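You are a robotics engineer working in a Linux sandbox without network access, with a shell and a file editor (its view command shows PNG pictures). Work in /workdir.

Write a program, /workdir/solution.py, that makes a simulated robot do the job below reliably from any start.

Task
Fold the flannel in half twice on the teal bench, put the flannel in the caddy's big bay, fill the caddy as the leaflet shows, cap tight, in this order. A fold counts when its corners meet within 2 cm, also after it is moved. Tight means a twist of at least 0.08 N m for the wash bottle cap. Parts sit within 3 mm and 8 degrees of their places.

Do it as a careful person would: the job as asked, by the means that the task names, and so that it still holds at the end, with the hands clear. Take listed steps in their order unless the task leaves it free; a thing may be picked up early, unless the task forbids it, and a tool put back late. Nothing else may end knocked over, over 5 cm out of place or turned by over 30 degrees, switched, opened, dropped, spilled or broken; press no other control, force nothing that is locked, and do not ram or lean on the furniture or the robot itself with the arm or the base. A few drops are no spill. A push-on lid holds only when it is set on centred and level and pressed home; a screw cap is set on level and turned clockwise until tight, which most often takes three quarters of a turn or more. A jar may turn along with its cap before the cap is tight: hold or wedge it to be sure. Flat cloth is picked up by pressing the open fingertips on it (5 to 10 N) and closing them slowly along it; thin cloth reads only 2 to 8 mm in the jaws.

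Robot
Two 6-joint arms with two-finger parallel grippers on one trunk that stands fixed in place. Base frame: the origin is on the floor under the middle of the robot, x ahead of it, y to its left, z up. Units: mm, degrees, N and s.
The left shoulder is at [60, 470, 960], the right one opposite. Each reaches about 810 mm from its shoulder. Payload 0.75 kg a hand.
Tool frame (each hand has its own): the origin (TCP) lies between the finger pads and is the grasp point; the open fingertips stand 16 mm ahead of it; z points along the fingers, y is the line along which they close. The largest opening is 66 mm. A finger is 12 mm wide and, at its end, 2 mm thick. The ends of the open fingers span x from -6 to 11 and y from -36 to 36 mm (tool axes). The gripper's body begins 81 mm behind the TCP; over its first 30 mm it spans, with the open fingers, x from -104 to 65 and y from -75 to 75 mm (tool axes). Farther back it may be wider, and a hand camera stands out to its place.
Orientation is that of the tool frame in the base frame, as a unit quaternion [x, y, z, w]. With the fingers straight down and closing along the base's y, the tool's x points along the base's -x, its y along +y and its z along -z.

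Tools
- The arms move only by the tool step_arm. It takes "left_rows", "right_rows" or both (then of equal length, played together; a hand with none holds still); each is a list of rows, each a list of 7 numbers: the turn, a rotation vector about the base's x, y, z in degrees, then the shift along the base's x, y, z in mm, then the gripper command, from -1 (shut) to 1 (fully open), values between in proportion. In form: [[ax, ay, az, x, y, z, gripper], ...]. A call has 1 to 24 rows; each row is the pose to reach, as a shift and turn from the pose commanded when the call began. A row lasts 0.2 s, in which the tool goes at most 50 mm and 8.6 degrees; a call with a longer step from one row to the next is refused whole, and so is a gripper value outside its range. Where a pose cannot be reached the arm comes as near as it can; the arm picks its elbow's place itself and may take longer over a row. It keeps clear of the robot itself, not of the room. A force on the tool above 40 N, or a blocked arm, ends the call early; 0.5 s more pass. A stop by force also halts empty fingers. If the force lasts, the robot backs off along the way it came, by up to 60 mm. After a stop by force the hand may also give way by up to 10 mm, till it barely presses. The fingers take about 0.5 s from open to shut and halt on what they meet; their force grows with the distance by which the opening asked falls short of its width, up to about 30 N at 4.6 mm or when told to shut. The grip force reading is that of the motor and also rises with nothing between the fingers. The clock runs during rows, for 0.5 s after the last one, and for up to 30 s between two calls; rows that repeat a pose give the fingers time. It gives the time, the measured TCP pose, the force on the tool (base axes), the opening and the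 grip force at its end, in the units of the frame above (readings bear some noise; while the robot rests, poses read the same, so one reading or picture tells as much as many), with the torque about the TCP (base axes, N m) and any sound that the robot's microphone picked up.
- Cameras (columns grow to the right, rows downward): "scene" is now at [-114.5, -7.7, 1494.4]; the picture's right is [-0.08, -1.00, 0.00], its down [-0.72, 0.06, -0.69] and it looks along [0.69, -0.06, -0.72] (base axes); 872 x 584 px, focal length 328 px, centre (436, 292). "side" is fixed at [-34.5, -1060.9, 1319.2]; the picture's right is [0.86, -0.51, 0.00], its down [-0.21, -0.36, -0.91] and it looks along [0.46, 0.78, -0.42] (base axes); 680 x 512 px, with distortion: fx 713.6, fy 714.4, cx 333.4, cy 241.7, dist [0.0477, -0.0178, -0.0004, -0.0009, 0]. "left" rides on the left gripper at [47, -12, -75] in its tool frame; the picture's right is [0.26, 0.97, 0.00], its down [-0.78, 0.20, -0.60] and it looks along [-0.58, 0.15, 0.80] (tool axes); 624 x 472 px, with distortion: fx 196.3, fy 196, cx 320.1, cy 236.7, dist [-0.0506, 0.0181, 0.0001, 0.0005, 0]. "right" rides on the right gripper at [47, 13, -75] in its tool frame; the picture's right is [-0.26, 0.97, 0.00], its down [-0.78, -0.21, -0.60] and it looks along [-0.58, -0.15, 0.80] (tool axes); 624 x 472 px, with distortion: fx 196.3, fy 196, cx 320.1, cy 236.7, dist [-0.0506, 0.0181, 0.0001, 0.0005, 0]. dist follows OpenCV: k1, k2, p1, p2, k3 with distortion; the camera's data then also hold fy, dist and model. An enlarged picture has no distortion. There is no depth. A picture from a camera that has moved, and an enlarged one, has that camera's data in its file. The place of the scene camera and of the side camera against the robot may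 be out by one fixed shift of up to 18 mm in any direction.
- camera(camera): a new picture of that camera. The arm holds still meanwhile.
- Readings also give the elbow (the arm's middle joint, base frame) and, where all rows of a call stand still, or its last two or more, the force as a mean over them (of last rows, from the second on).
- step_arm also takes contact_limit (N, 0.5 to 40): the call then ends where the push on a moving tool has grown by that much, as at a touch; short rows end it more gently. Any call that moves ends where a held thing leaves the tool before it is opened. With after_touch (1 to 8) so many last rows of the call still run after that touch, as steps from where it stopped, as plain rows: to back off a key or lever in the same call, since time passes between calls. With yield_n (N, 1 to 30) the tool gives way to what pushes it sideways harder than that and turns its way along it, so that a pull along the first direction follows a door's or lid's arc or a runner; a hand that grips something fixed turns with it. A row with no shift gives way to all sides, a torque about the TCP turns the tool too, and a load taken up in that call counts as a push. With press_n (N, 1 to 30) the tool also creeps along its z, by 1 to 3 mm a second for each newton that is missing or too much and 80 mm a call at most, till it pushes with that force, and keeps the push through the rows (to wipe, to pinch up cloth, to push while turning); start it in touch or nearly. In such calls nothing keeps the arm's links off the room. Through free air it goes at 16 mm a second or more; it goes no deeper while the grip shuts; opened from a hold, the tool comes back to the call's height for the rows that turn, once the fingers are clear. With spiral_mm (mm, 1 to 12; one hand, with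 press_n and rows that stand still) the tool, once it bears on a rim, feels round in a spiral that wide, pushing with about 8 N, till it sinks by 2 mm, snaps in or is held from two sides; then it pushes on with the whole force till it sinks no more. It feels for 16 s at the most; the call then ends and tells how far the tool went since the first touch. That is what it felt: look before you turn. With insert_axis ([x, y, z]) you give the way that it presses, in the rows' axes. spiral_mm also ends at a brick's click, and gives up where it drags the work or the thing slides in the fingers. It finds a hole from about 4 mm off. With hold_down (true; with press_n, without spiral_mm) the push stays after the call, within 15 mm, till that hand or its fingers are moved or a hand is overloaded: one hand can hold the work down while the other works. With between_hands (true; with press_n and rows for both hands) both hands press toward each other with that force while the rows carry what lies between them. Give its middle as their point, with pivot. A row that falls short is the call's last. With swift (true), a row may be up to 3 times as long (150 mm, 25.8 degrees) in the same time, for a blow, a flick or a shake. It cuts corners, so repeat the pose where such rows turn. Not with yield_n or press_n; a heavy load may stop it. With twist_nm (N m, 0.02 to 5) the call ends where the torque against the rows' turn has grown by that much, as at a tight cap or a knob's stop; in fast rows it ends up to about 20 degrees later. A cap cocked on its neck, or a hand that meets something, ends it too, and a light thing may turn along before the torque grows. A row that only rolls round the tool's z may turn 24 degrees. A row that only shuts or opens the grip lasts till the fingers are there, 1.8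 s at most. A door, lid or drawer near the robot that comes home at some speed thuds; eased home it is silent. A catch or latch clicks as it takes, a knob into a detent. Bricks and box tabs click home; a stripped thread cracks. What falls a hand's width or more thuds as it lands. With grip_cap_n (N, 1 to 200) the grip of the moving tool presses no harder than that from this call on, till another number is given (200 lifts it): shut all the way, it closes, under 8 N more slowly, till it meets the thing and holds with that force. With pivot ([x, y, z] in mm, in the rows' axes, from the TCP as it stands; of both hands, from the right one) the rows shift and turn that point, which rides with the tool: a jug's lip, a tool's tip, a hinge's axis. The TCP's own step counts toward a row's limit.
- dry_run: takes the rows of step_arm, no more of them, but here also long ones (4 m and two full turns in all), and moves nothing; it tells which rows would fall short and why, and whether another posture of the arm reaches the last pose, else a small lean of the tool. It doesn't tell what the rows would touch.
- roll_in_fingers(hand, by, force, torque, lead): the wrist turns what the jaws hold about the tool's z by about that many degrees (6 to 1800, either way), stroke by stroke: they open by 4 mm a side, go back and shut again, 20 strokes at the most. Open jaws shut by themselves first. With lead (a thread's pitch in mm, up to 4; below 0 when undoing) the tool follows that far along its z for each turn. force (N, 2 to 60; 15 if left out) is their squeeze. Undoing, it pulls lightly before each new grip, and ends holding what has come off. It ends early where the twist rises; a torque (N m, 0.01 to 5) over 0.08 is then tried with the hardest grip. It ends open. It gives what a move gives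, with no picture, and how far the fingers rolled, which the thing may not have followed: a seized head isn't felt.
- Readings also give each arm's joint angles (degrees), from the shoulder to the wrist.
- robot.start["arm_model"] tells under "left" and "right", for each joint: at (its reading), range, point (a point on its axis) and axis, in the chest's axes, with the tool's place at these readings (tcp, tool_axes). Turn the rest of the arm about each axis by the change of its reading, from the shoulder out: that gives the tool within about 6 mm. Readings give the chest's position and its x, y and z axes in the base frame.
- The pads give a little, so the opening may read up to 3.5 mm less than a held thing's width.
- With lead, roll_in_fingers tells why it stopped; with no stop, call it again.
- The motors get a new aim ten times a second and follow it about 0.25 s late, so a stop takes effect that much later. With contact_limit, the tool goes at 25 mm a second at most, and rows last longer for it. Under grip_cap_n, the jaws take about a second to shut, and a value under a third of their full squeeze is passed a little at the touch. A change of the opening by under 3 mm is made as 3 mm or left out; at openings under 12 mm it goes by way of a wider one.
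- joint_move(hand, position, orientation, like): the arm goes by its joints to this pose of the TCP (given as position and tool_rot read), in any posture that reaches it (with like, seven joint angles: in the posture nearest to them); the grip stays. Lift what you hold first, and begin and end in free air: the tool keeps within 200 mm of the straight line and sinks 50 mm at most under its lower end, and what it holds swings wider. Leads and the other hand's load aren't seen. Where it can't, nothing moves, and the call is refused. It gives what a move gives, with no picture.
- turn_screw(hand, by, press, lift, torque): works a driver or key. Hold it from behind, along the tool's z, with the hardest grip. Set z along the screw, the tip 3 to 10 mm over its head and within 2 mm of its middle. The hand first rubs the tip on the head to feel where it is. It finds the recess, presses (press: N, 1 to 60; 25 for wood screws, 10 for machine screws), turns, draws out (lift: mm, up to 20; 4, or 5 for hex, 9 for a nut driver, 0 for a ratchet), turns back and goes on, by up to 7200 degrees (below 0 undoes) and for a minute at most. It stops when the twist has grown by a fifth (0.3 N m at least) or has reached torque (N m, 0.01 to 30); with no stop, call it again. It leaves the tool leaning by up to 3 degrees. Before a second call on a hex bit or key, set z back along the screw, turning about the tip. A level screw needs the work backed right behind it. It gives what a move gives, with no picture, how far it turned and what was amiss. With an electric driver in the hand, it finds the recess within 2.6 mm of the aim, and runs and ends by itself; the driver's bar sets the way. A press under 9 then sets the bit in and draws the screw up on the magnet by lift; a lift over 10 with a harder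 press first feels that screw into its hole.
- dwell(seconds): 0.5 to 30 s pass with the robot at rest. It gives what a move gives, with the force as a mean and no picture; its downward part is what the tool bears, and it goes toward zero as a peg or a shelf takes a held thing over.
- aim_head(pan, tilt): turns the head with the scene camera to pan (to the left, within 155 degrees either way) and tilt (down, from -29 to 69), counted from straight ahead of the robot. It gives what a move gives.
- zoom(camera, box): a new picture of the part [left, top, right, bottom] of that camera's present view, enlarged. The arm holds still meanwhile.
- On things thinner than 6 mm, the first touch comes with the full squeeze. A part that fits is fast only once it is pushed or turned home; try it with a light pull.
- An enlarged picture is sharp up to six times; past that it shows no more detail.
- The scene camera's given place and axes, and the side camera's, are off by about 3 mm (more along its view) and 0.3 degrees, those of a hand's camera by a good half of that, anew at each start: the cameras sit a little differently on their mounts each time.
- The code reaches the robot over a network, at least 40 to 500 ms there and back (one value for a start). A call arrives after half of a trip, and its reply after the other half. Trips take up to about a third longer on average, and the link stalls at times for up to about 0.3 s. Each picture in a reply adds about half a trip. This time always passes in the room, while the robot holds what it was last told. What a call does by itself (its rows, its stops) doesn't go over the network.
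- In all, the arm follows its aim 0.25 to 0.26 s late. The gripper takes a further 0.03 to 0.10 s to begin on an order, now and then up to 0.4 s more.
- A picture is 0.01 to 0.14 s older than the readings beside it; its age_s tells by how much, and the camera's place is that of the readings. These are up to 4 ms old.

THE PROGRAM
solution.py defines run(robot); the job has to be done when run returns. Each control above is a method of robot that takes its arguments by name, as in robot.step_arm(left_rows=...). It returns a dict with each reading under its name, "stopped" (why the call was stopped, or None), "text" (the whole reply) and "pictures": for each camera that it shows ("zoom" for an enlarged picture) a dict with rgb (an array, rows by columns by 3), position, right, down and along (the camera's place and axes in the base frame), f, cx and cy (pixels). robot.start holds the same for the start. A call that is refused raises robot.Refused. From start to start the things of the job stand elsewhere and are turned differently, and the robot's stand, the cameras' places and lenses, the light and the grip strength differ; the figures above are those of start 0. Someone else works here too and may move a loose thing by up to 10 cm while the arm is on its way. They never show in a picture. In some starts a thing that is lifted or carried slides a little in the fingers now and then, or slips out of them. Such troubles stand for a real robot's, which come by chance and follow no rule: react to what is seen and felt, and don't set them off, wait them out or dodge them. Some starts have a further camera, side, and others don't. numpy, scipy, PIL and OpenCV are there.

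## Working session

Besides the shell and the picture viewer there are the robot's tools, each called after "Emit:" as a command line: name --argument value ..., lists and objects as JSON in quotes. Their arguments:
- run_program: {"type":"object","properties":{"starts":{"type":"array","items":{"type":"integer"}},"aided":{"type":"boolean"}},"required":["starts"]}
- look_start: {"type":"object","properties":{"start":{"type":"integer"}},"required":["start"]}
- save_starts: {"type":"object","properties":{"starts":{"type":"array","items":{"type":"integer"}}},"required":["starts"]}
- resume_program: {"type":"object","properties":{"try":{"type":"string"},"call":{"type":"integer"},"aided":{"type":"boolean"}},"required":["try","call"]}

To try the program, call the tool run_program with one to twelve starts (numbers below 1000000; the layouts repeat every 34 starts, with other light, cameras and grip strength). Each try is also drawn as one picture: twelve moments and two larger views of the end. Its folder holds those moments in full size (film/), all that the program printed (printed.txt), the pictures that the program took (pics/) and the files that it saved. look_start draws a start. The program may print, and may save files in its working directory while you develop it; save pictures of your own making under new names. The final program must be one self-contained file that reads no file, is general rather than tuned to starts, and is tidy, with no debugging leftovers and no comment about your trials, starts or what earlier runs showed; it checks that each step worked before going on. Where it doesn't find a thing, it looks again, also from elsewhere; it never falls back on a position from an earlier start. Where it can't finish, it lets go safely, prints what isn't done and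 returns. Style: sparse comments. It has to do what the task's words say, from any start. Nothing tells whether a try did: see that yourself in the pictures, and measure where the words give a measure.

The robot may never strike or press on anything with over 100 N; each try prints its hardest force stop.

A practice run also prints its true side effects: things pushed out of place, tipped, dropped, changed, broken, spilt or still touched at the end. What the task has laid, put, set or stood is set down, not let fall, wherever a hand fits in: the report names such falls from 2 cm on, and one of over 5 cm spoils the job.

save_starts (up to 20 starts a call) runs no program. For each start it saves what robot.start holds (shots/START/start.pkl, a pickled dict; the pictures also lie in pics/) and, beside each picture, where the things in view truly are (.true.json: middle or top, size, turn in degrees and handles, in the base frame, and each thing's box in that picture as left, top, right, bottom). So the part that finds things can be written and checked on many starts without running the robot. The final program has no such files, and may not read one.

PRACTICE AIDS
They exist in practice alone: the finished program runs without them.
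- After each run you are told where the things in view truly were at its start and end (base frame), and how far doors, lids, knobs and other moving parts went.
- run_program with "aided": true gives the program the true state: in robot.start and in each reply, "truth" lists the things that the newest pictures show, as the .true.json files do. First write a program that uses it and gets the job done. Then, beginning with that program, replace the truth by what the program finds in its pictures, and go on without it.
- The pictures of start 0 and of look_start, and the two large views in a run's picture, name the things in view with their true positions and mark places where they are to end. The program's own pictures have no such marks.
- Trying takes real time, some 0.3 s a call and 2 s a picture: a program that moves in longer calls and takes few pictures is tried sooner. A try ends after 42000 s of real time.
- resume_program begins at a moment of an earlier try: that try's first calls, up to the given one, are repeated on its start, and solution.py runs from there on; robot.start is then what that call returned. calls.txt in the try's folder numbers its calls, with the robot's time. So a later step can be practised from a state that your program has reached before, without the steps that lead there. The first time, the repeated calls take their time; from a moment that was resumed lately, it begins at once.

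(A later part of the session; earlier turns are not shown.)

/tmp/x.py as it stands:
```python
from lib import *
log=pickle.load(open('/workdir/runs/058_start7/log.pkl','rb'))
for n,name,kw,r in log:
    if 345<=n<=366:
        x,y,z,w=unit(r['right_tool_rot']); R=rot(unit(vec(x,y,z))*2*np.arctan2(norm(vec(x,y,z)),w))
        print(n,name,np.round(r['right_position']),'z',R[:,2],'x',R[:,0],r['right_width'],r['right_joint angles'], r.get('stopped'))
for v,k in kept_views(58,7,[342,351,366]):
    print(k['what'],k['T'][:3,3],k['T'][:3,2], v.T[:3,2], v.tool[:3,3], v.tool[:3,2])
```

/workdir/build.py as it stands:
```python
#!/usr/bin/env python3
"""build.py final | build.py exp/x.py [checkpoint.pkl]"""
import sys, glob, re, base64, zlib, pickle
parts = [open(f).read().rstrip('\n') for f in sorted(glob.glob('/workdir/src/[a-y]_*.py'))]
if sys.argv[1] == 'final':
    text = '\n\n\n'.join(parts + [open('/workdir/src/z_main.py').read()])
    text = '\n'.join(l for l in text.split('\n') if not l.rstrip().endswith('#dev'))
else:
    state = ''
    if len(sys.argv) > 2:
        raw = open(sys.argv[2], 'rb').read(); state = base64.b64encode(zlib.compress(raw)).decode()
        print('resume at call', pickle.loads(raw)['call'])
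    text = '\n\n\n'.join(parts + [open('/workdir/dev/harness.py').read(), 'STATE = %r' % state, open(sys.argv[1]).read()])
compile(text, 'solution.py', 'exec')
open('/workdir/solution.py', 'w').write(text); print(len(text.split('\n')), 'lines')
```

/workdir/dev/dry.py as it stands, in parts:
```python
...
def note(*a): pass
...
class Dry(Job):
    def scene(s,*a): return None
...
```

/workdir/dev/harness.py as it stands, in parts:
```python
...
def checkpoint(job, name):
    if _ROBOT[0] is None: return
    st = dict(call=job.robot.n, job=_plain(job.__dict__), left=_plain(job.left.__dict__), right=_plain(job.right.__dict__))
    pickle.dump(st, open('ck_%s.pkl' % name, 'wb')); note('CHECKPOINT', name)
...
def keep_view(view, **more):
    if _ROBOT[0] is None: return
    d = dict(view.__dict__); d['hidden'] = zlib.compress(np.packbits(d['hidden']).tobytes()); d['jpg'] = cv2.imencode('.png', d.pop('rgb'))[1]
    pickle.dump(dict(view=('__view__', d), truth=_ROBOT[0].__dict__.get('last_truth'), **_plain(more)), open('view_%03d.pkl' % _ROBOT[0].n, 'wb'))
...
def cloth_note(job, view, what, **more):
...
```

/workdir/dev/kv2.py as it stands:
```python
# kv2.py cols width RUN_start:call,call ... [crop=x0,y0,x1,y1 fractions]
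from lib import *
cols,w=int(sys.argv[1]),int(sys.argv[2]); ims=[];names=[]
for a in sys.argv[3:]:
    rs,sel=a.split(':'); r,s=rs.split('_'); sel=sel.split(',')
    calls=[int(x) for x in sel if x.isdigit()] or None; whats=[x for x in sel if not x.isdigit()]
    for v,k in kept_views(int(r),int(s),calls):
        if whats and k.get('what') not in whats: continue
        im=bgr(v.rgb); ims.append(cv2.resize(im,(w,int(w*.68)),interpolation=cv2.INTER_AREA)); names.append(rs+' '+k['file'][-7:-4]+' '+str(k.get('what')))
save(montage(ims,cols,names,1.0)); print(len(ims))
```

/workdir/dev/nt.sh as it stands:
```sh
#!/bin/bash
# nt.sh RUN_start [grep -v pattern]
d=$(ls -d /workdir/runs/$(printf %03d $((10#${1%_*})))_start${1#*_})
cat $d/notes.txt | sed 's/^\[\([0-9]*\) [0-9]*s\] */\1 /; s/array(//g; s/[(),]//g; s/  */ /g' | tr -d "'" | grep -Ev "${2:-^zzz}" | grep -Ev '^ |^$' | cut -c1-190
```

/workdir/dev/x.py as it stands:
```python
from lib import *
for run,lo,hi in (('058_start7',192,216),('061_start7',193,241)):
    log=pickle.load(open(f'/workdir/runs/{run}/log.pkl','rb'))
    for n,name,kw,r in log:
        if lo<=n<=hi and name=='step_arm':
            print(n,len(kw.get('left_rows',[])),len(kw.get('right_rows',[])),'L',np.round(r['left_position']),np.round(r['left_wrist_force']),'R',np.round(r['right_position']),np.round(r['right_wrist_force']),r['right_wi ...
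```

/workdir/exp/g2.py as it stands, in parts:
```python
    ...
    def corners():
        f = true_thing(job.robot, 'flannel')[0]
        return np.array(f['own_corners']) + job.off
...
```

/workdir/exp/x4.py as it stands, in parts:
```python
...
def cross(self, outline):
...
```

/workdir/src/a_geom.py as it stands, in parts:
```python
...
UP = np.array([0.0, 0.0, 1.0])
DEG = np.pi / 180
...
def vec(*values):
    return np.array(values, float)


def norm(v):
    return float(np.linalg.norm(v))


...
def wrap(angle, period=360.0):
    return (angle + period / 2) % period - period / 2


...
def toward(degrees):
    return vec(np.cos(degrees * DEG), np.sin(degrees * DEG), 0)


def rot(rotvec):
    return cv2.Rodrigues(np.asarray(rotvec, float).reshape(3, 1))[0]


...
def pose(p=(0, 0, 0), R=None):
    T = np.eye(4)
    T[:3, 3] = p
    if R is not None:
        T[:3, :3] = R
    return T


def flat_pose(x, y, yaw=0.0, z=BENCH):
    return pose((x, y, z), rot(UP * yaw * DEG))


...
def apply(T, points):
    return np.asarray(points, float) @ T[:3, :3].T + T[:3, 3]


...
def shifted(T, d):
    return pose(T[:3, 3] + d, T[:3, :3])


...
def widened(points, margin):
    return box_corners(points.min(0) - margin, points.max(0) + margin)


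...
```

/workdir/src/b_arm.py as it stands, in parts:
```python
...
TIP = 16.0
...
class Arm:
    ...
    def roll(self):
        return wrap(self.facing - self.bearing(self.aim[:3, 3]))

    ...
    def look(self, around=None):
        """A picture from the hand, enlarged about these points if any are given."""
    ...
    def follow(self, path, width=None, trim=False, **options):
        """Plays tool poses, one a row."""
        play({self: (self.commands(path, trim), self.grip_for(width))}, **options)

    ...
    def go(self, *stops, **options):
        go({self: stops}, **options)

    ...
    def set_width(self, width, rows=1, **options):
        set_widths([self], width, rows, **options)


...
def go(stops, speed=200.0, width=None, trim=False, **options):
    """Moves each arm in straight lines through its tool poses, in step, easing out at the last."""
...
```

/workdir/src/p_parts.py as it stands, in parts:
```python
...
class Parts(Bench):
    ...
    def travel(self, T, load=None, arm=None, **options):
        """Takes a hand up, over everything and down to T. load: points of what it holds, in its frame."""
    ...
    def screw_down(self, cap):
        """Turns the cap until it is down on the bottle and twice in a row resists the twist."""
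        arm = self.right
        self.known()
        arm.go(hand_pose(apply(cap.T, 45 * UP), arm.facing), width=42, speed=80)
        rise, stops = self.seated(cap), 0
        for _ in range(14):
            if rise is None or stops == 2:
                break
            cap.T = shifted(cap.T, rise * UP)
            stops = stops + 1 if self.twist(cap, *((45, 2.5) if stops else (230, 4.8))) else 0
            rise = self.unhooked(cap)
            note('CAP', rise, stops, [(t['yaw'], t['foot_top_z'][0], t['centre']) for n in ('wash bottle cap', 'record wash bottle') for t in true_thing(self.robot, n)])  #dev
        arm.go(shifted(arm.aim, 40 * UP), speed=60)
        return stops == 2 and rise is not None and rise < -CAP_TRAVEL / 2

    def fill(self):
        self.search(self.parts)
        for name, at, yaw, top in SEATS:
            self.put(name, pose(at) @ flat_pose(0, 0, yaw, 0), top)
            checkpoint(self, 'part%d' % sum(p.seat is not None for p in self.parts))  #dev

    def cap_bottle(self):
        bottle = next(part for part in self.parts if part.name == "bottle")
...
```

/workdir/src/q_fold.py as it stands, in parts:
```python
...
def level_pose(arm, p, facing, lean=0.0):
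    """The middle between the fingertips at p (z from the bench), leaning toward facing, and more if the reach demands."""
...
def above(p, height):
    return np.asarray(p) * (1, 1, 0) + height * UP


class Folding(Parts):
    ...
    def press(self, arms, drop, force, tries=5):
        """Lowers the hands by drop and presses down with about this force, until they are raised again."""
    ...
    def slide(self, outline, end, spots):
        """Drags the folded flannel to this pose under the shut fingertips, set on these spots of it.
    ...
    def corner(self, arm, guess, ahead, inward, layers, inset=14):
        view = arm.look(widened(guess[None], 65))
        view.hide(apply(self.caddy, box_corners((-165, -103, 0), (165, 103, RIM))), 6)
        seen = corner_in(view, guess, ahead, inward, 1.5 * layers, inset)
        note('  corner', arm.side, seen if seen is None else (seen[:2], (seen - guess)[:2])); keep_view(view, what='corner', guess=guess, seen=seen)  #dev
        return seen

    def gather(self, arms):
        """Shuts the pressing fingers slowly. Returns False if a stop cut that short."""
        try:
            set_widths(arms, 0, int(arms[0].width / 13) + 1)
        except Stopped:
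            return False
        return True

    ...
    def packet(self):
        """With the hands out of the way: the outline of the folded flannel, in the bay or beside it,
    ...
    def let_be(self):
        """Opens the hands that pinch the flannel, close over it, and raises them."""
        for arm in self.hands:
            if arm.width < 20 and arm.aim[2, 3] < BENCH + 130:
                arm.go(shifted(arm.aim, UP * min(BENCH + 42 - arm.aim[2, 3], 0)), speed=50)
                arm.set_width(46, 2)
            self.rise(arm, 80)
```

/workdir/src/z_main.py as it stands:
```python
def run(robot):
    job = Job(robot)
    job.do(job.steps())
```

View /workdir/tmp/a.png

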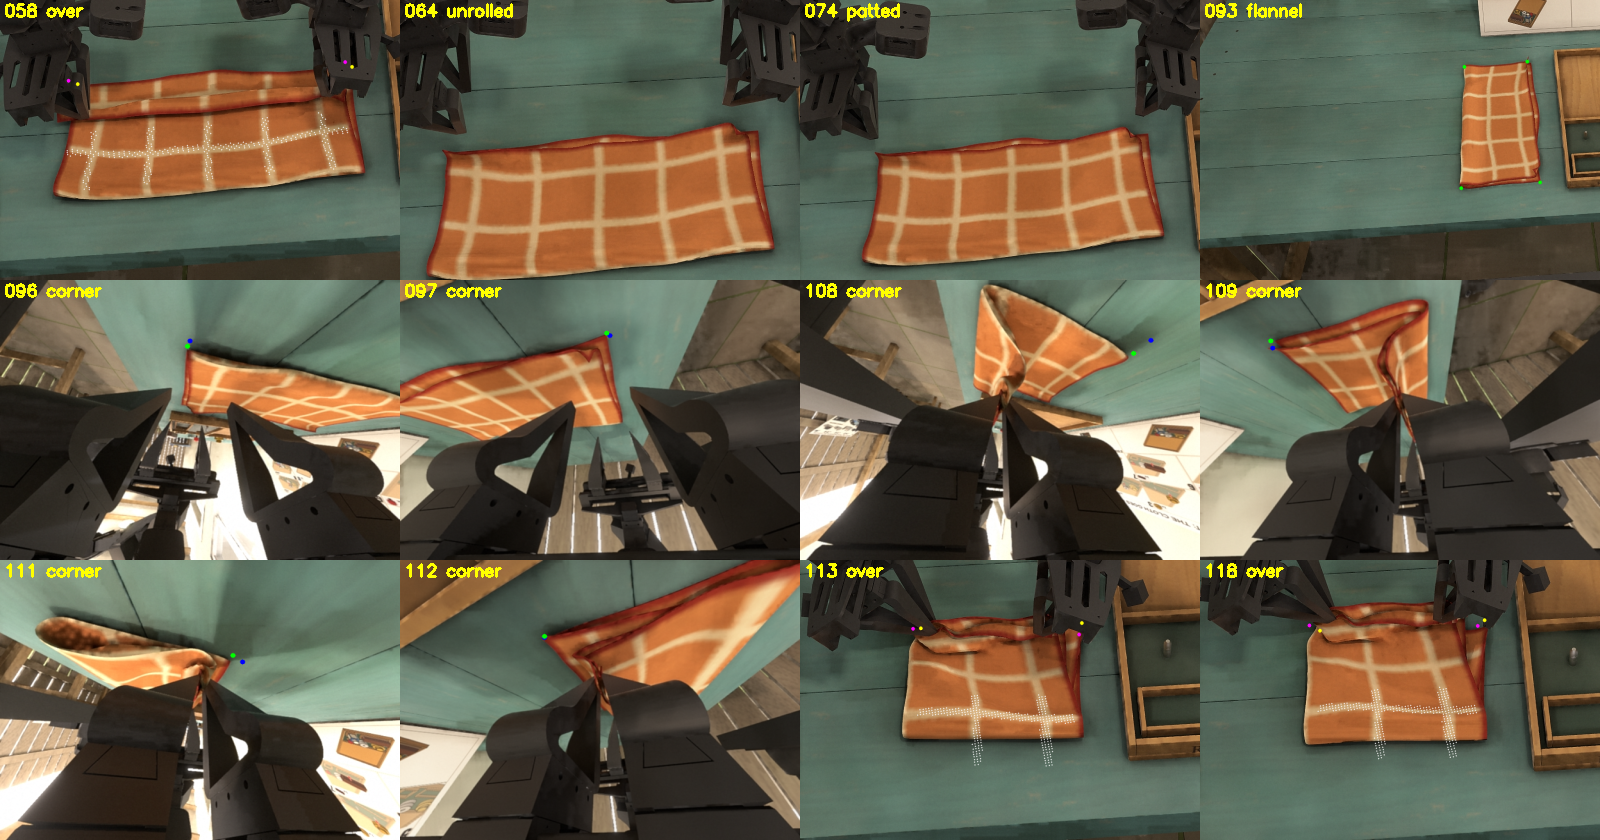

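```bash
cd /workdir/dev; python3 kv2.py 4 400 66_22:flannel,corner,over; cat harness.py | head -90; cat ../exp/x4.py
```

```text
13
# ---- dev harness (never in the final file)
import pickle, time, base64, zlib, traceback
np.set_printoptions(linewidth=200, suppress=True, precision=2)
_NOTES = []
class Logged:
    def __init__(s, robot, first=0):
        s._r = robot; s.n = first; s.start = robot.start; s.Refused = robot.Refused; s.log = [(first, 'start', {}, s._slim(robot.start))]
        s.truth = {}; s._truth(robot.start); s.clock = robot.start.get('clock', 0)
    def _truth(s, r):
        t = r.get('truth')
        if t: s.last_truth = t
    def _slim(s, r):
        r = dict(r); r['pictures'] = {k: {a: b for a, b in p.items() if a != 'rgb'} for k, p in (r.get('pictures') or {}).items()}
        return r
    def __getattr__(s, name):
        f = getattr(s._r, name)
        def call(**kw):
            r = f(**kw); s.n += 1; s.log.append((s.n, name, kw, s._slim(r))); s._truth(r); s.clock = r.get('clock', s.clock)
            if r.get('stopped'): note('STOP', r['stopped'])
            if 'ound' in r.get('text', '') and r.get('sound'): note('SOUND', r.get('sound'))
            return r
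        return call
_ROBOT = [None]
def note(*a):
    r = _ROBOT[0]
    line = ('[%d %.0fs] ' % (r.n, r.clock) if r else '') + ' '.join(('%.2f' % x) if isinstance(x, float) else str(x) for x in a)
    _NOTES.append(line)
    if r is None: print(line)
    else:
        with open('notes.txt', 'a') as f: f.write(line + '\n')
KEPT = ('Part', 'Solid', 'Pattern')
def _plain(o):
    if isinstance(o, View): return ('__view__', {k: v for k, v in o.__dict__.items() if k not in ('rgb', 'hidden')})
    if type(o).__name__ in KEPT: return ('__obj__', type(o).__name__, _plain(o.__dict__))
    if isinstance(o, dict): return {k: _plain(v) for k, v in o.items() if k not in ('robot', 'pictures', 'dev_at')}
    if type(o) in (list, tuple): return type(o)(_plain(v) for v in o)
    if type(o).__name__ == 'Arm': return ('__arm__', o.side)
    return o
def checkpoint(job, name):
    if _ROBOT[0] is None: return
    st = dict(call=job.robot.n, job=_plain(job.__dict__), left=_plain(job.left.__dict__), right=_plain(job.right.__dict__))
    pickle.dump(st, open('ck_%s.pkl' % name, 'wb')); note('CHECKPOINT', name)
def restore(robot, st):
    job = Job.__new__(Job); arms = {side: Arm.__new__(Arm) for side in ('left', 'right')}
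    def back(o):
        if type(o) is tuple and len(o) > 1 and isinstance(o[0], str):
            if o[0] == '__arm__': return arms[o[1]]
            if o[0] == '__view__':
                v = View.__new__(View); v.__dict__.update(o[1]); v.hidden = np.zeros(v.size[::-1].astype(int), bool); return v
            if o[0] == '__obj__':
                c = globals()[o[1]]; v = c.__new__(c); v.__dict__.update(back(o[2])); return v
        if isinstance(o, dict): return {k: back(v) for k, v in o.items()}
        if type(o) in (list, tuple): return type(o)(back(v) for v in o)
        return o
    for side, a in arms.items(): a.adrift = False; a.push = 0.0; a.__dict__.update(back(st[side])); a.robot = robot
    job.__dict__.update(back(st['job'])); job.robot = robot
    job.__dict__.setdefault('area', job.caddy[:3, 3].copy())
    if isinstance(job.leaflet, Solid): job.leaflet = inv(job.leaflet.back) @ pose((-87, 0, 0))
    job.__dict__.setdefault('load', None)
    job.__dict__.setdefault('parts', [Part(name) for name in KINDS for _ in range(2 if name == 'adapter' else 1)])
    job.__dict__.setdefault('pattern', None); job.hands = job.left, job.right
    for p in job.parts: p.__dict__.setdefault('fallen', False)
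    return job
def keep(name, **things):
    pickle.dump(_plain(things), open('%s.pkl' % name, 'wb'))
def keep_view(view, **more):
    if _ROBOT[0] is None: return
    d = dict(view.__dict__); d['hidden'] = zlib.compress(np.packbits(d['hidden']).tobytes()); d['jpg'] = cv2.imencode('.png', d.pop('rgb'))[1]
    pickle.dump(dict(view=('__view__', d), truth=_ROBOT[0].__dict__.get('last_truth'), **_plain(more)), open('view_%03d.pkl' % _ROBOT[0].n, 'wb'))
def true_thing(robot, name):
    return [t for t in robot.__dict__.get('last_truth', []) if t['name'] == name]
def run(robot):
    st = pickle.loads(zlib.decompress(base64.b64decode(STATE))) if STATE else None
    robot = Logged(robot, st['call'] if st else 0); _ROBOT[0] = robot; t0 = time.time()
    try:
        experiment(restore(robot, st) if st else Job(robot))
    except Exception:
        note(traceback.format_exc()); print(traceback.format_exc()[-150:])
    note('END wall', time.time() - t0, 'cpu', time.process_time())
    pickle.dump(robot.log, open('log.pkl', 'wb'))
def tip_height(arm):
    return min(apply(arm.T, (x, y * arm.width / 2, TIP))[2] for x in (-2, 10) for y in (-1, 1)) - BENCH
def cloth_note(job, view, what, **more):
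    keep_view(view, what=what, **more)
    f = true_thing(job.robot, 'flannel'); c = true_thing(job.robot, 'record care caddy')
    if c: job.off = np.r_[job.caddy[:2, 3] - c[0]['centre'][:2], 0]
    if not f: return
    P = np.array(f[0]['own_corners']) + getattr(job, 'off', 0) - UP * BENCH
    D = np.linalg.norm(P[:, None] - P[None], axis=2)
    note('   TRUE', what, np.round(P).astype(int).tolist(), 'top', f[0]['top_z'] - BENCH, 'AB %.0f DC %.0f max %.0f' % (D[0, 3], D[1, 2], D.max()))
V = dict(inset=9, low=3)

def snap(job, what='look'):
    cloth_note(job, job.scene(widened(apply(job.bay, [(0, 130, 0)]), 130)), what)

def cross(self, outline):
    left, right = self.hands
    ahead, inward = toward(outline.yaw), toward(outline.yaw + 90)
    pin, crease = outline.corners[3] - 38 * ahead - 26 * inward, outline.corners[1:3].mean(0) + V['inset'] * inward
    way = self.bay[:3, 1] * (131 - apply(inv(self.bay), pin)[1])
    facings = {left: left.bearing(pin + way) - 10, right: right.bearing(crease) + 18}

    def at(arm, p, height):
        return level_pose(arm, above(p, height), facings[arm], 38 if arm is left else 30)

    self.travel(at(left, pin, 50), arm=left, width=30)
    self.travel(at(right, crease - 24 * inward, 50), arm=right, width=42)
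    go({left: [at(left, pin, 16)], right: [at(right, crease - 24 * inward, 14)]}, speed=60, trim=True)
    self.press([left], 13, 6, 3)
    right.go(at(right, crease - 22 * inward, V['low']), speed=40, trim=True)
    keep_view(right.look(widened(crease[None], 60)), what='hand')
    note('tip', tip_height(right))
    right.go(at(right, crease, V['low']), speed=40)
    note('tip', tip_height(right))
    keep_view(right.look(widened(crease[None], 60)), what='hand')
    self.press([right], V['low'], 6, 3)
    keep_view(right.look(widened(crease[None], 60)), what='hand')
    self.gather([right])
    right.go(at(right, crease + 4 * inward, 30), at(right, crease + 14 * inward, 52), speed=50)
    note('  crease', right.width); snap(self)
    if right.width < 1.2:
        return self.let_be()
    go({left: [at(left, pin + way * s, 3) for s in (0.55, 1)],
        right: [at(right, crease + way * s + slack * inward, height) for s, slack, height in ((0.55, 14, 52), (1, 8, 30))]}, speed=50)
    right.set_width(42, 3)
    start = apply(self.bay, (apply(inv(self.bay), crease)[0] + 12, 66, 0))
    right.go(shifted(right.aim, 22 * UP), speed=60)
    snap(self)
    go({left: [at(left, pin + way + 8 * inward, 3)], right: [level_pose(right, above(start, 45), 78, 37)]}, speed=50)
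    right.go(level_pose(right, above(start, 25), 78, 37), speed=50, trim=True)
    self.press([right], 14, 5, 3)
    snap(self, 'pressed')
    left.go(shifted(left.aim, 50 * UP), speed=60)
    self.draw_in(start, apply(self.bay, (12, -57, 0)), 37)

def experiment(job):
    outline, _ = job.packet()
    cross(job, outline)
    job.packet()
```

View /workdir/tmp/a.png

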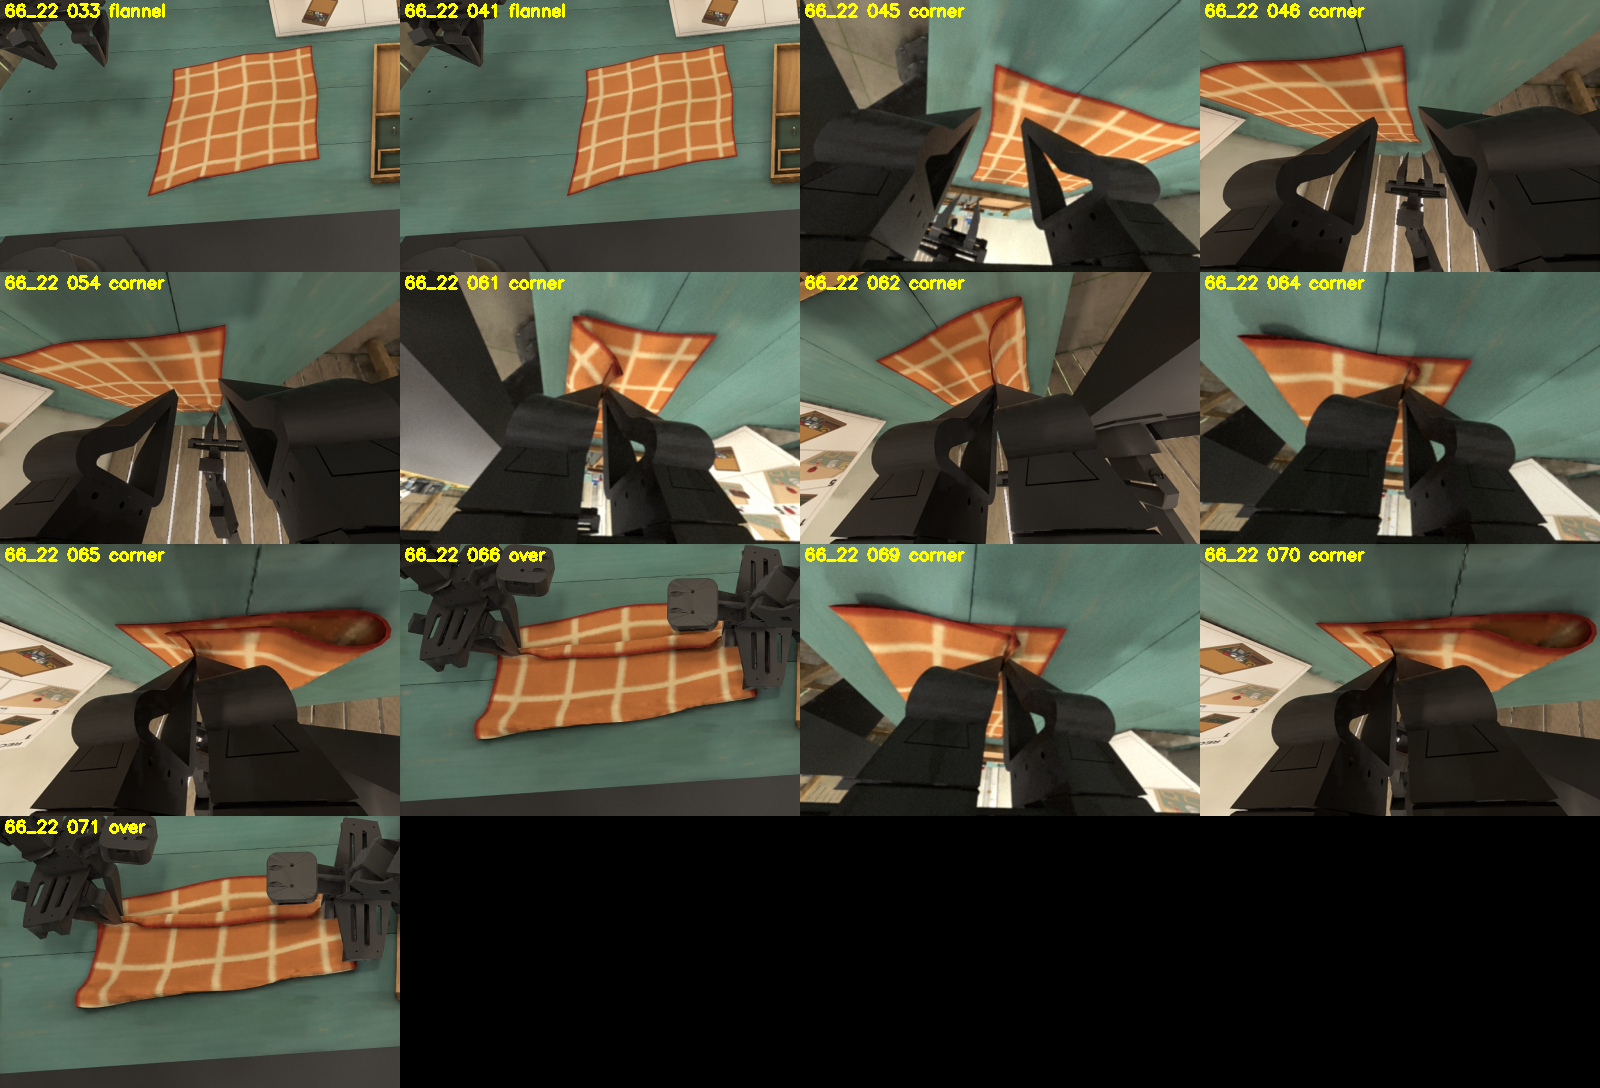

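```bash
cd /workdir
sed -n 1,75p src/a_geom.py; grep -n "def travel" -A28 src/p_parts.py; grep -n "^BAY\|^RIM\|^PAGE" src/*.py
```

```text
import copy

import cv2
import numpy as np
from scipy import ndimage

BENCH = 740.0
UP = np.array([0.0, 0.0, 1.0])
DEG = np.pi / 180


class Trouble(Exception):
    """A step did not work out."""


class Stopped(Trouble):
    """A move ended early: the hand met something, lost what it held, or came to the end of its reach."""


# ---------------------------------------------------------------- geometry

def vec(*values):
    return np.array(values, float)


def norm(v):
    return float(np.linalg.norm(v))


def unit(v):
    v = np.asarray(v, float)
    return v / (np.linalg.norm(v, axis=-1, keepdims=True) + 1e-12)


def wrap(angle, period=360.0):
    return (angle + period / 2) % period - period / 2


def heading(v):
    return float(np.degrees(np.arctan2(v[1], v[0])))


def toward(degrees):
    return vec(np.cos(degrees * DEG), np.sin(degrees * DEG), 0)


def rot(rotvec):
    return cv2.Rodrigues(np.asarray(rotvec, float).reshape(3, 1))[0]


def rotvec_of(R):
    v = vec(R[2, 1] - R[1, 2], R[0, 2] - R[2, 0], R[1, 0] - R[0, 1]) / 2
    cos = (np.trace(R) - 1) / 2
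    if cos < -0.99:
        return cv2.Rodrigues(np.ascontiguousarray(R))[0].ravel()
    return unit(v) * np.arctan2(norm(v), cos)


def square_up(R):
    u, _, vt = np.linalg.svd(np.asarray(R, float))
    return u @ vt


def pose(p=(0, 0, 0), R=None):
    T = np.eye(4)
    T[:3, 3] = p
    if R is not None:
        T[:3, :3] = R
    return T


def flat_pose(x, y, yaw=0.0, z=BENCH):
    return pose((x, y, z), rot(UP * yaw * DEG))


177:    def travel(self, T, load=None, arm=None, **options):
178-        """Takes a hand up, over everything and down to T. load: points of what it holds, in its frame."""
179-        arm = arm or self.right
180-        arm.sync()
181-        points = hand_points(arm.width) if load is None else np.r_[hand_points(arm.width), load]
182-        solids = self.solids() + [Solid(flat_pose(0, 0), 2000, 2000, -100, 20 if load is not None else 85)]
183-        for height in range(0, 260, 10):
184-            ends = [arm.raised(end, height) for end in (arm.aim, T)]
185-            way = arm.arc(*ends, 25)
186-            if clearance(way, points, solids).min() >= 14:
187-                break
188-        arm.go(ends[0], *arm.arc(*ends)[1:], T, **options)
189-
190-    # Handling
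191-
192-    def pick(self, part, target, near=None):
193-        """Takes a part so that it can be brought to the target. The load is then: part, pose in the hand, hold."""
194-        arm = self.right
195-        for _ in range(6):
196-            if part.T is None and not self.search([part], near):
197-                raise Trouble(f"the {part.name} was not found")
198-            ways = self.grasps(part)
199-            if not ways:
200-                raise Trouble(f"there is no way to take the {part.name}")
201-            cost, G, hold = min(((cost + min(self.placings(part, inv(G), hold[1], target)[0], 100), G, hold)
202-                                 for cost, G, hold in ways[:25]), key=lambda way: way[0])
203-            note('pick', part.name, cost, 'tilt', 180 - tilt_of(G), 'facing', facing_of(part.T @ G), hold)  #dev
204-            opening, near = min(hold[1] + 18, OPEN), apply(part.T, part.kind.middle)
205-            above = max(part.kind.height - hold[0], 15 * lies(part.T)) + 14
src/c_fit.py:100:BAY = vec(66.5, 0, 8)
src/e_room.py:59:PAGE = box_corners((0, -210, 0), (0, 210, 297))
```

```bash
cd /workdir; sed -n 75,135p src/a_geom.py; cat dev/corners.py; for d in runs/066_start13 runs/058_start5 runs/058_start7 runs/054_start6 runs/054_start22; do echo $d; grep CHECKPOINT $d/notes.txt | tr '\n' ' '; echo; done; cd dev; python3 corners.py 058_5 058_7 054_6 054_22 | grep -E "==|packet" | head -30
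```

```text
def inv(T):
    return pose(-T[:3, :3].T @ T[:3, 3], T[:3, :3].T)


def apply(T, points):
    return np.asarray(points, float) @ T[:3, :3].T + T[:3, 3]


def nudged(T, d):
    """T shifted by d[:3] and turned about its own origin by d[3:], both in the outer axes."""
    return pose(T[:3, 3] + d[:3], rot(d[3:]) @ T[:3, :3])


def shifted(T, d):
    return pose(T[:3, 3] + d, T[:3, :3])


def gap(A, B):
    """The nudge that takes B to A."""
    return np.r_[A[:3, 3] - B[:3, 3], rotvec_of(A[:3, :3] @ B[:3, :3].T)]


def mean_pose(poses):
    mean = np.mean(poses, 0)
    return pose(mean[:3, 3], square_up(mean[:3, :3]))


def lever(arm):
    """Carries a nudge about one point over to a point that lies at arm from it."""
    M = np.eye(6)
    M[:3, 3:] = [[0, arm[2], -arm[1]], [-arm[2], 0, arm[0]], [arm[1], -arm[0], 0]]
    return M


def spread(shift, turn):
    return np.diag(np.r_[np.ones(3) * shift, np.ones(3) * turn * DEG] ** 2)


def tilt_of(T):
    return float(np.degrees(np.arccos(np.clip(T[2, 2], -1, 1))))


def hand_pose(p, facing, lean=0.0, lean_to=None):
    """Fingers down with the camera looking toward facing; the tips lean out toward lean_to."""
    R = rot(UP * facing * DEG) @ np.diag([-1.0, 1.0, -1.0])
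    way = toward(facing if lean_to is None else lean_to)
    return pose(p, rot(np.cross(way, UP) * lean * DEG) @ R)


def facing_of(T):
    return heading(np.cross(T[:3, 1], UP))


class View:
    """A picture with its camera."""

    def __init__(self, picture):
        self.rgb = np.asarray(picture["rgb"])
        axes = np.column_stack([picture["right"], picture["down"], picture["along"]])
        self.T = self.told = pose(picture["position"], square_up(axes))
"""corners.py RUN_start ...: true corners relative to B, in the cloth's frame (p: outward along fold-1 direction, q: outward along fold-2 direction, z)"""
from lib import *
import re,ast
for spec in sys.argv[1:]:
    r,s=spec.split('_'); d=run_dir(int(r),int(s)); print('==',spec)
    for f in sorted(glob.glob(d+'/view_*.pkl')):
        k=pickle.load(open(f,'rb'))
        if k.get('what') not in ('flannel','packet','unrolled','pressed','patted','look'): continue
        t=[t for t in k.get('truth') or [] if t['name']=='flannel']
        if not t: continue
        t=t[0]; A,D,C,B=P=np.array(t['own_corners']); c=np.array(t['centre'])
        if norm(A-B)>150: continue
        if norm(B-C)>150:
            q=unit((B-C)*(1,1,0)); p=np.cross(q,UP); p*=np.sign(p@((B+C)/2-c))
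            print(f[-7:-4],'%-9s'%k['what'],'A-B',np.round([(A-B)@p,(A-B)@q,A[2]-B[2]]).astype(int),' D-C',np.round([(D-C)@p,-(D-C)@q,D[2]-C[2]]).astype(int))
        else:
            e=unit((P.mean(0)-c)*(1,1,0)); p=rot(UP*-45*DEG)@e; q=rot(UP*45*DEG)@e
            F=np.array([p,q,UP]); Dm=np.linalg.norm(P[:,None]-P[None],axis=2); D2=np.linalg.norm((P[:,None]-P[None])[...,:2],axis=2)
            print(f[-7:-4],'%-9s'%k['what'],*[n+str(np.round(F@(X-B)).astype(int)).replace('[','[ ').replace('  ',' ').ljust(15) for n,X in zip('ADC',(A,D,C))],'zB %.0f max %.0f (2d %.0f)'%(B[2]-BENCH,Dm.max(),D2.max()))
runs/066_start13
[31 51s] CHECKPOINT cal [62 103s] CHECKPOINT over1 [78 122s] CHECKPOINT fold1 [91 159s] CHECKPOINT turned [129 223s] CHECKPOINT over2 [147 244s] CHECKPOINT fold2 [187 336s] CHECKPOINT beside [211 394s] CHECKPOINT stowed 
runs/058_start5
[32 51s] CHECKPOINT cal [73 114s] CHECKPOINT over1 [87 133s] CHECKPOINT fold1 [100 170s] CHECKPOINT turned [162 258s] CHECKPOINT over2 [178 280s] CHECKPOINT fold2 [220 375s] CHECKPOINT beside [253 448s] CHECKPOINT stowed [277 479s] CHECKPOINT part1 [301 514s] CHECKPOINT part2 [318 538s] CHECKPOINT part3 [335 561s] CHECKPOINT part4 [366 600s] CHECKPOINT part5 [407 652s] CHECKPOINT part6 [427 678s] CHECKPOINT capon 
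runs/058_start7
[31 49s] CHECKPOINT cal [76 116s] CHECKPOINT over1 [89 134s] CHECKPOINT fold1 [103 169s] CHECKPOINT turned [132 220s] CHECKPOINT over2 [148 240s] CHECKPOINT fold2 [191 334s] CHECKPOINT beside [220 391s] CHECKPOINT stowed [241 419s] CHECKPOINT part1 [259 448s] CHECKPOINT part2 [276 472s] CHECKPOINT part3 [293 498s] CHECKPOINT part4 [310 519s] CHECKPOINT part5 
runs/054_start6
[31 60s] CHECKPOINT cal [61 125s] CHECKPOINT over1 [67 136s] CHECKPOINT fold1 [79 175s] CHECKPOINT turned [107 234s] CHECKPOINT over2 [111 242s] CHECKPOINT fold2 [122 275s] CHECKPOINT beside [159 365s] CHECKPOINT stowed 
runs/054_start22
[31 52s] CHECKPOINT cal [92 151s] CHECKPOINT over1 [99 160s] CHECKPOINT fold1 [113 199s] CHECKPOINT turned [141 246s] CHECKPOINT over2 [148 256s] CHECKPOINT fold2 [160 287s] CHECKPOINT beside [199 364s] CHECKPOINT stowed 
== 058_5
184 packet    A[ 13 2 0]       D[ 6 14 1]       C[ 7 2 13]       zB 1 max 17 (2d 15)
202 packet    A[ 13 3 0]       D[ 7 15 1]       C[ 7 4 13]       zB 1 max 17 (2d 17)
220 packet    A[ 13 3 0]       D[ 6 15 2]       C[ 7 5 12]       zB 1 max 16 (2d 16)
245 packet    A[ 14 3 0]       D[ 8 16 3]       C[ 14 -7 15]     zB 9 max 27 (2d 24)
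253 packet    A[ 14 3 0]       D[ 10 16 2]      C[ 14 -7 15]     zB 9 max 27 (2d 24)
483 packet    A[ 14 3 0]       D[ 9 16 2]       C[ 13 -7 15]     zB 9 max 27 (2d 24)
== 058_7
153 packet    A[ 8 5 2]        D[ 8 15 10]      C[ 7 6 12]       zB 1 max 20 (2d 17)
172 packet    A[ 8 5 1]        D[ 8 14 10]      C[ 8 6 12]       zB 1 max 19 (2d 16)
191 packet    A[ 7 6 2]        D[ 7 16 10]      C[ 7 7 12]       zB 1 max 20 (2d 17)
220 packet    A[ 8 3 2]        D[ 6 3 10]       C[  9 -12 11]    zB 9 max 19 (2d 16)
== 054_6
116 packet    A[ 3 5 1]        D[ -1 17 0]      C[ 1 3 17]       zB 1 max 22 (2d 17)
125 packet    A[ 4 5 1]        D[ 1 16 0]       C[ 1 3 17]       zB 1 max 21 (2d 16)
151 packet    A[ 6 1 6]        D[ 0 5 16]       C[  6 -11 13]    zB 11 max 18 (2d 17)
159 packet    A[ 6 1 1]        D[ 1 7 3]        C[  7 -11 13]    zB 9 max 21 (2d 18)
== 054_22
153 packet    A[ 3 0 2]        D[ -8 5 13]      C[ 4 -2 12]      zB 1 max 16 (2d 14)
163 packet    A[ 4 1 2]        D[ -8 6 13]      C[ 4 -1 13]      zB 1 max 17 (2d 14)
190 packet    A[ 6 -2 4]       D[ -2 -8 22]     C[ 10 -9 18]     zB 9 max 23 (2d 14)
199 packet    A[ 6 0 1]        D[ -3 1 14]      C[ 9 -8 14]      zB 9 max 19 (2d 15)
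```

```bash
cd /workdir; cat > exp/y1.py <<'E'
V = dict(width=54, out=7, inset=24, dip=4, force=7)

def snap(job, what='look'):
    cloth_note(job, job.scene(widened(apply(job.bay, [(0, 130, 0)]), 170)), what)

def packet2(self):
    outline, quarters = self.packet()
    outline.corners = np.roll(outline.corners, quarters, 0)
    if quarters % 2:
        outline.half = outline.half[[1, 0, 2]]
    return outline

def lift_in(self, outline, arm):
    ahead, aside = toward(outline.yaw), toward(outline.yaw + 90)
    out, along, facing = (ahead, -aside, outline.yaw + 90) if arm is self.left else (aside, -ahead, outline.yaw + 180)
    corner, width = outline.corners[3], V['width']

    def at(p, height, turn=0.0, dip=0.0):
        T = level_pose(arm, above(p, height), facing + turn, 10)
        tip = apply(T, (4, 0, TIP))
        return pose(tip, rot(np.cross(UP, out) * dip * DEG)) @ pose(-tip) @ T

    spot = corner + V['inset'] * along + (V['out'] - width / 2) * out
    self.travel(at(spot, 45, dip=V['dip']), arm=arm, width=width)
    seen = self.corner(arm, corner, -out, along, 5, V['inset'])
    if seen is not None and norm(seen - corner) < 12:
        spot = spot + seen - corner
    arm.go(at(spot, 18, dip=V['dip']), speed=60, trim=True)
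    self.press([arm], 16, V['force'])
    keep_view(arm.look(widened(spot[None], 60)), what='hand')
    ok = self.gather([arm])
    note('shut', arm.width, ok)
    keep_view(arm.look(widened(spot[None], 60)), what='hand')
    arm.go(at(spot, 45), speed=50)
    note('lifted', arm.width)
    keep_view(arm.look(widened(spot[None], 60)), what='hand')
    snap(self)
    if arm.width < 2:
        return self.let_be()
    turn = wrap(-135 - outline.yaw)
    arm.go(at(apply(self.bay, (0, 80, 0)), 45, turn), at(apply(self.bay, (-10, 20, 0)), 36, turn - 10), speed=60)
    snap(self)
    end = apply(self.bay, (-50, -52, 0))
    arm.go(at(apply(self.bay, (-35, -30, 0)), 26, turn - 30), at(end, 22, turn - 45), speed=50)
    arm.go(at(end, 12, turn - 45), speed=40)
    note('landed', arm.width)
    snap(self)
    arm.set_width(46, 4)
    keep_view(arm.look(widened(end[None], 60)), what='hand')
    arm.go(shifted(arm.aim, 50 * UP), speed=60)
    keep_view(arm.look(widened(end[None], 60)), what='hand')

def experiment(job):
    outline = packet2(job)
    end = job.bay @ flat_pose(0, 243, -135, 0)
    job.slide(outline, end, {job.left: vec(-60, 0, 0), job.right: vec(60, 0, 0)})
    outline = packet2(job)
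    checkpoint(job, 'diagonal')
    spot = apply(job.bay, (0, 165, 0))
    arm = job.right if norm((spot - job.right.shoulder)[:2]) < 712 and norm((spot - job.left.shoulder)[:2]) > 600 else job.left
    note('arm', arm.side, outline.yaw)
    lift_in(job, outline, arm)
    job.packet()
    checkpoint(job, 'in')
E
./build.py exp/y1.py runs/066_start13/ck_fold2.pkl
```

```text
resume at call 147
2297 lines
```

Emit:
resume_program --try "066_start13" --call 147 --aided true

```text
start 13: the program ran to its end; ended at 320 s after 38 calls; force stops 0; side effects: none; picture: runs/067_start13/film.png
truly, at the start (base frame, mm): flannel middle [407.0, 221.0, 741.0], its own corners [[224.0, 346.0, 741.0], [281.0, 50.0, 741.0], [580.0, 100.0, 741.0], [523.0, 397.0, 743.0]], 100% lying open; teal bench top [520.0, 80.0, 740.0], turned -90.0 degrees; caddy's big bay top [451.0, -70.0, 748.0], turned -90.0 degrees; velvet record brush middle [253.0, -323.0, 758.0], turned 102.0 degrees; record wash bottle middle [326.0, -277.0, 780.0], turned -84.0 degrees; record weight middle [357.0, -422.0, 758.0], turned 125.0 degrees; spindle adapter middle [404.0, -323.0, 749.0], turned 5.0 degrees; spindle adapter middle [646.0, -256.0, 749.0], turned -81.0 degrees; stylus brush middle [387.0, -259.0, 760.0], turned 34.0 degrees; wash bottle cap middle [611.0, -397.0, 749.0], turned 51.0 degrees; brush stand middle [495.0, -235.0, 749.0], turned 180.0 degrees; record care caddy middle [385.0, -70.0, 761.0], turned -90.0 degrees; leaflet middle [683.0, 13.0, 873.0], turned -87.0 degrees
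truly, at the end (base frame, mm): flannel middle [435.0, -55.0, 755.0], its own corners [[382.0, -135.0, 749.0], [384.0, -148.0, 749.0], [381.0, -142.0, 767.0], [390.0, -122.0, 751.0]], 28% lying open; teal bench top [520.0, 80.0, 740.0], turned -90.0 degrees; caddy's big bay top [451.0, -70.0, 748.0], turned -90.0 degrees; velvet record brush middle [253.0, -323.0, 758.0], turned 102.0 degrees; record wash bottle middle [326.0, -277.0, 780.0], turned -84.0 degrees; record weight middle [357.0, -422.0, 758.0], turned 125.0 degrees; spindle adapter middle [404.0, -323.0, 749.0], turned 5.0 degrees; spindle adapter middle [646.0, -256.0, 749.0], turned -81.0 degrees; stylus brush middle [387.0, -259.0, 760.0], turned 34.0 degrees; wash bottle cap middle [611.0, -397.0, 749.0], turned 51.0 degrees; brush stand middle [495.0, -235.0, 749.0], turned 180.0 degrees
```

```bash
cd /workdir/dev; ./nt.sh 067_13 'settle|follow'; python3 corners.py 067_13; python3 kv2.py 4 400 67_13:packet,corner,hand,look
```

```text
152 packet 0.49808484 [[-137.0 285.0] [-134.0 140.0] [25.0 158.0] [10.0 303.0]] [161.11 154.07] 5.18 -55.97
152 TRUE packet [[454 81 3] [470 90 10] [458 91 11] [447 85 2]] top 22.00 AB 8 DC 12 max 25
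156 press [left 1.4 push 5.0 f 5.9 [-5.9 3.5] right 2.3 push 5.0 f 5.0 [-5.6 -8.7]]
157 slid [left [-6.6 2.2 7.8] right [ 3.2 3.7 -1.1]]
163 packet 0.4974575 [[-8.0 338.0] [-114.0 234.0] [7.0 135.0] [107.0 248.0]] [158.24 163. ] -41.09 -73.26
163 TRUE packet [[435 72 2] [453 67 10] [443 76 12] [433 81 1]] top 21.00 AB 9 DC 14 max 26
163 CHECKPOINT diagonal
163 arm left -131.09
165 corner left [449.43 61.3 ] [-0.14 -6.21]
167 press [left -0.8 push 7.0 f 6.1 [-0.8 0.7]]
169 shut 8.60 True
171 lifted 4.70
173 TRUE look [[449 87 48] [457 76 67] [461 84 74] [442 94 55]] top 76.00 AB 12 DC 11 max 29
175 TRUE look [[436 -51 36] [438 -63 56] [444 -55 64] [430 -43 42]] top 64.00 AB 12 DC 13 max 29
177 landed 4.70
178 TRUE look [[394 -126 21] [388 -131 41] [399 -128 49] [394 -114 23]] top 49.00 AB 12 DC 14 max 30
185 packet 0.49963042 [[-93.0 72.0] [-69.0 -79.0] [80.0 -50.0] [55.0 99.0]] [156.3 174.02] 9.98 -159.65
185 TRUE packet [[373 -132 9] [375 -145 9] [372 -139 27] [381 -119 11]] top 43.00 AB 15 DC 19 max 27
185 CHECKPOINT in
185 END wall 128.36 cpu 3.96
== 067_13
152 packet    A[ 4 7 1]        D[ -4 23 8]      C[ -6 11 9]      zB 2 max 25 (2d 24)
163 packet    A[ 5 8 1]        D[ -4 24 9]      C[ -4 11 11]     zB 1 max 26 (2d 24)
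173 look      A[ 2 10 -7]      D[ 8 22 12]      C[ -1 21 19]     zB 55 max 29 (2d 23)
175 look      A[ 2 10 -6]      D[ 10 19 14]     C[ 0 18 22]      zB 42 max 29 (2d 22)
178 look      A[ 4 11 -2]      D[ 12 14 18]     C[ 0 15 26]      zB 23 max 30 (2d 18)
185 packet    A[ 11 11 -2]     D[ 12 24 -2]     C[ 13 17 16]     zB 11 max 27 (2d 27)
12
```

View /workdir/tmp/a.png

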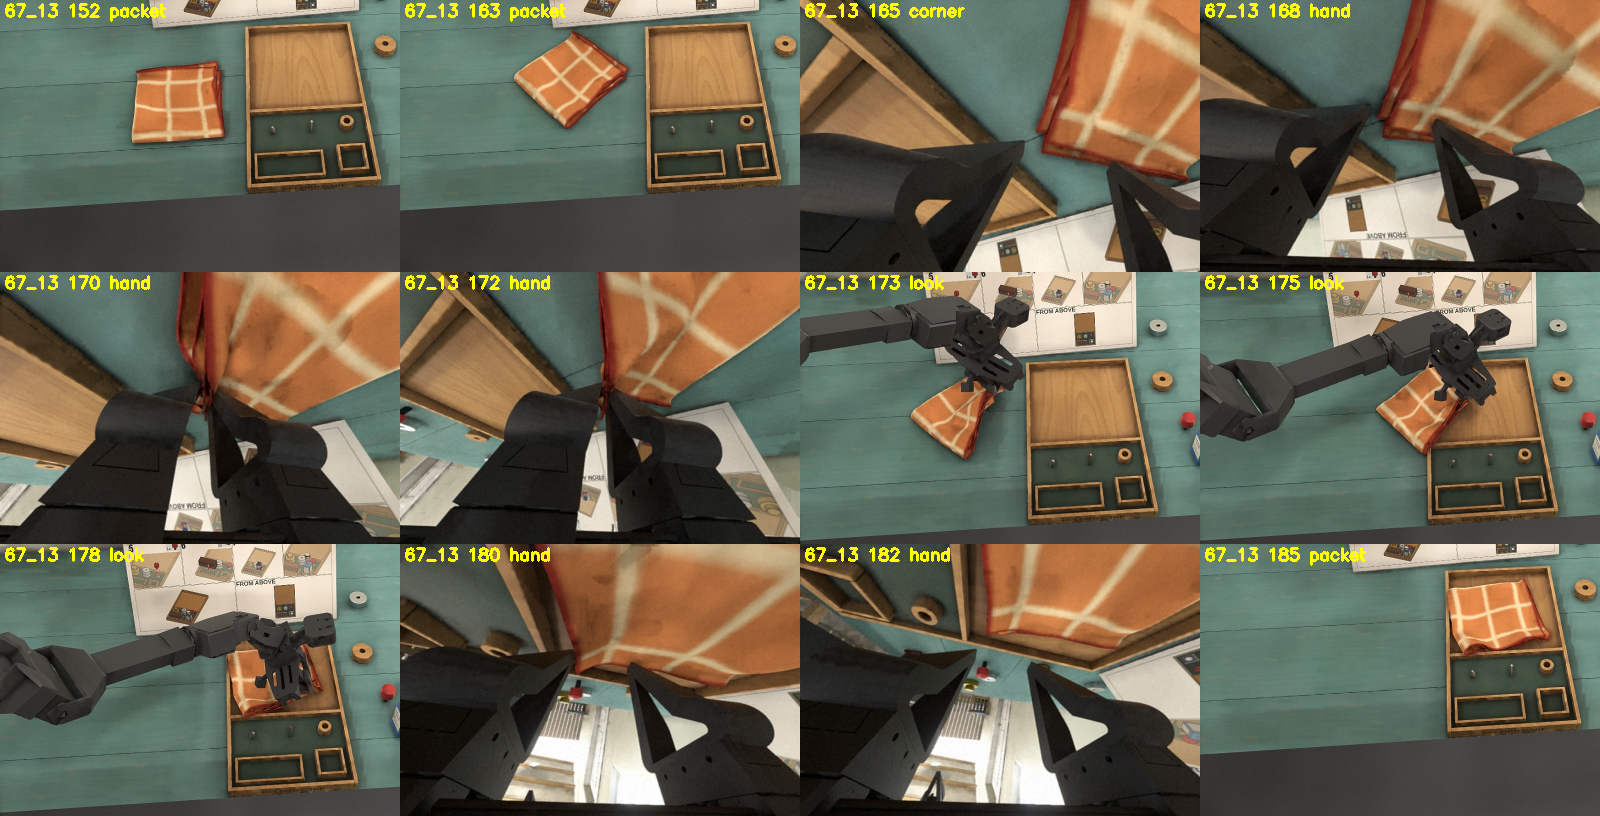

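```bash
cd /workdir; python3 - <<'E'
s=open('exp/y1.py').read()
s=s.replace("""    ok = self.gather([arm])
""","""    ok = True
    widths = np.linspace(width, 0, 8)[1:]
    shares = np.minimum(np.arange(2, 9) / 7, 1)
    try:
        arm.follow([shifted(arm.aim, -out * s * width / 2) for s in shares], width=widths)
    except Stopped:
        ok = False
    spot = spot - out * width / 2
""")
s=s.replace("end = apply(self.bay, (-50, -52, 0))","end = apply(self.bay, (-36, -52, 0) if arm is self.left else (-48, -42, 0))")
s=s.replace("""    arm.go(shifted(arm.aim, 50 * UP), speed=60)
    keep_view(arm.look(widened(end[None], 60)), what='hand')
""","""    arm.go(shifted(arm.aim, 40 * UP), speed=60)
    snap(self)
    away = rot(UP * (turn - 45) * DEG) @ out
    for reach in (4, 20):
        arm.go(at(end + away * reach, 46, turn - 45), speed=60, width=0)
        self.press([arm], 34, 5, 1)
        arm.go(at(end + away * reach, 46, turn - 45), speed=60, width=0)
        snap(self)
    keep_view(arm.look(widened(end[None], 60)), what='hand')
""")
s=s.replace("""    outline = packet2(job)
    end = job.bay @ flat_pose(0, 243, -135, 0)
    job.slide(outline, end, {job.left: vec(-60, 0, 0), job.right: vec(60, 0, 0)})
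    outline = packet2(job)
    checkpoint(job, 'diagonal')
""","""    outline = packet2(job)
    if abs(wrap(outline.yaw + 135)) > 12:
        end = job.bay @ flat_pose(0, 243, -135, 0)
        job.slide(outline, end, {job.left: vec(-60, 0, 0), job.right: vec(60, 0, 0)})
        outline = packet2(job)
        checkpoint(job, 'diagonal')
""")
open('exp/y2.py','w').write(s)
E
./build.py exp/y2.py runs/067_start13/ck_diagonal.pkl
```

```text
resume at call 163
2312 lines
```

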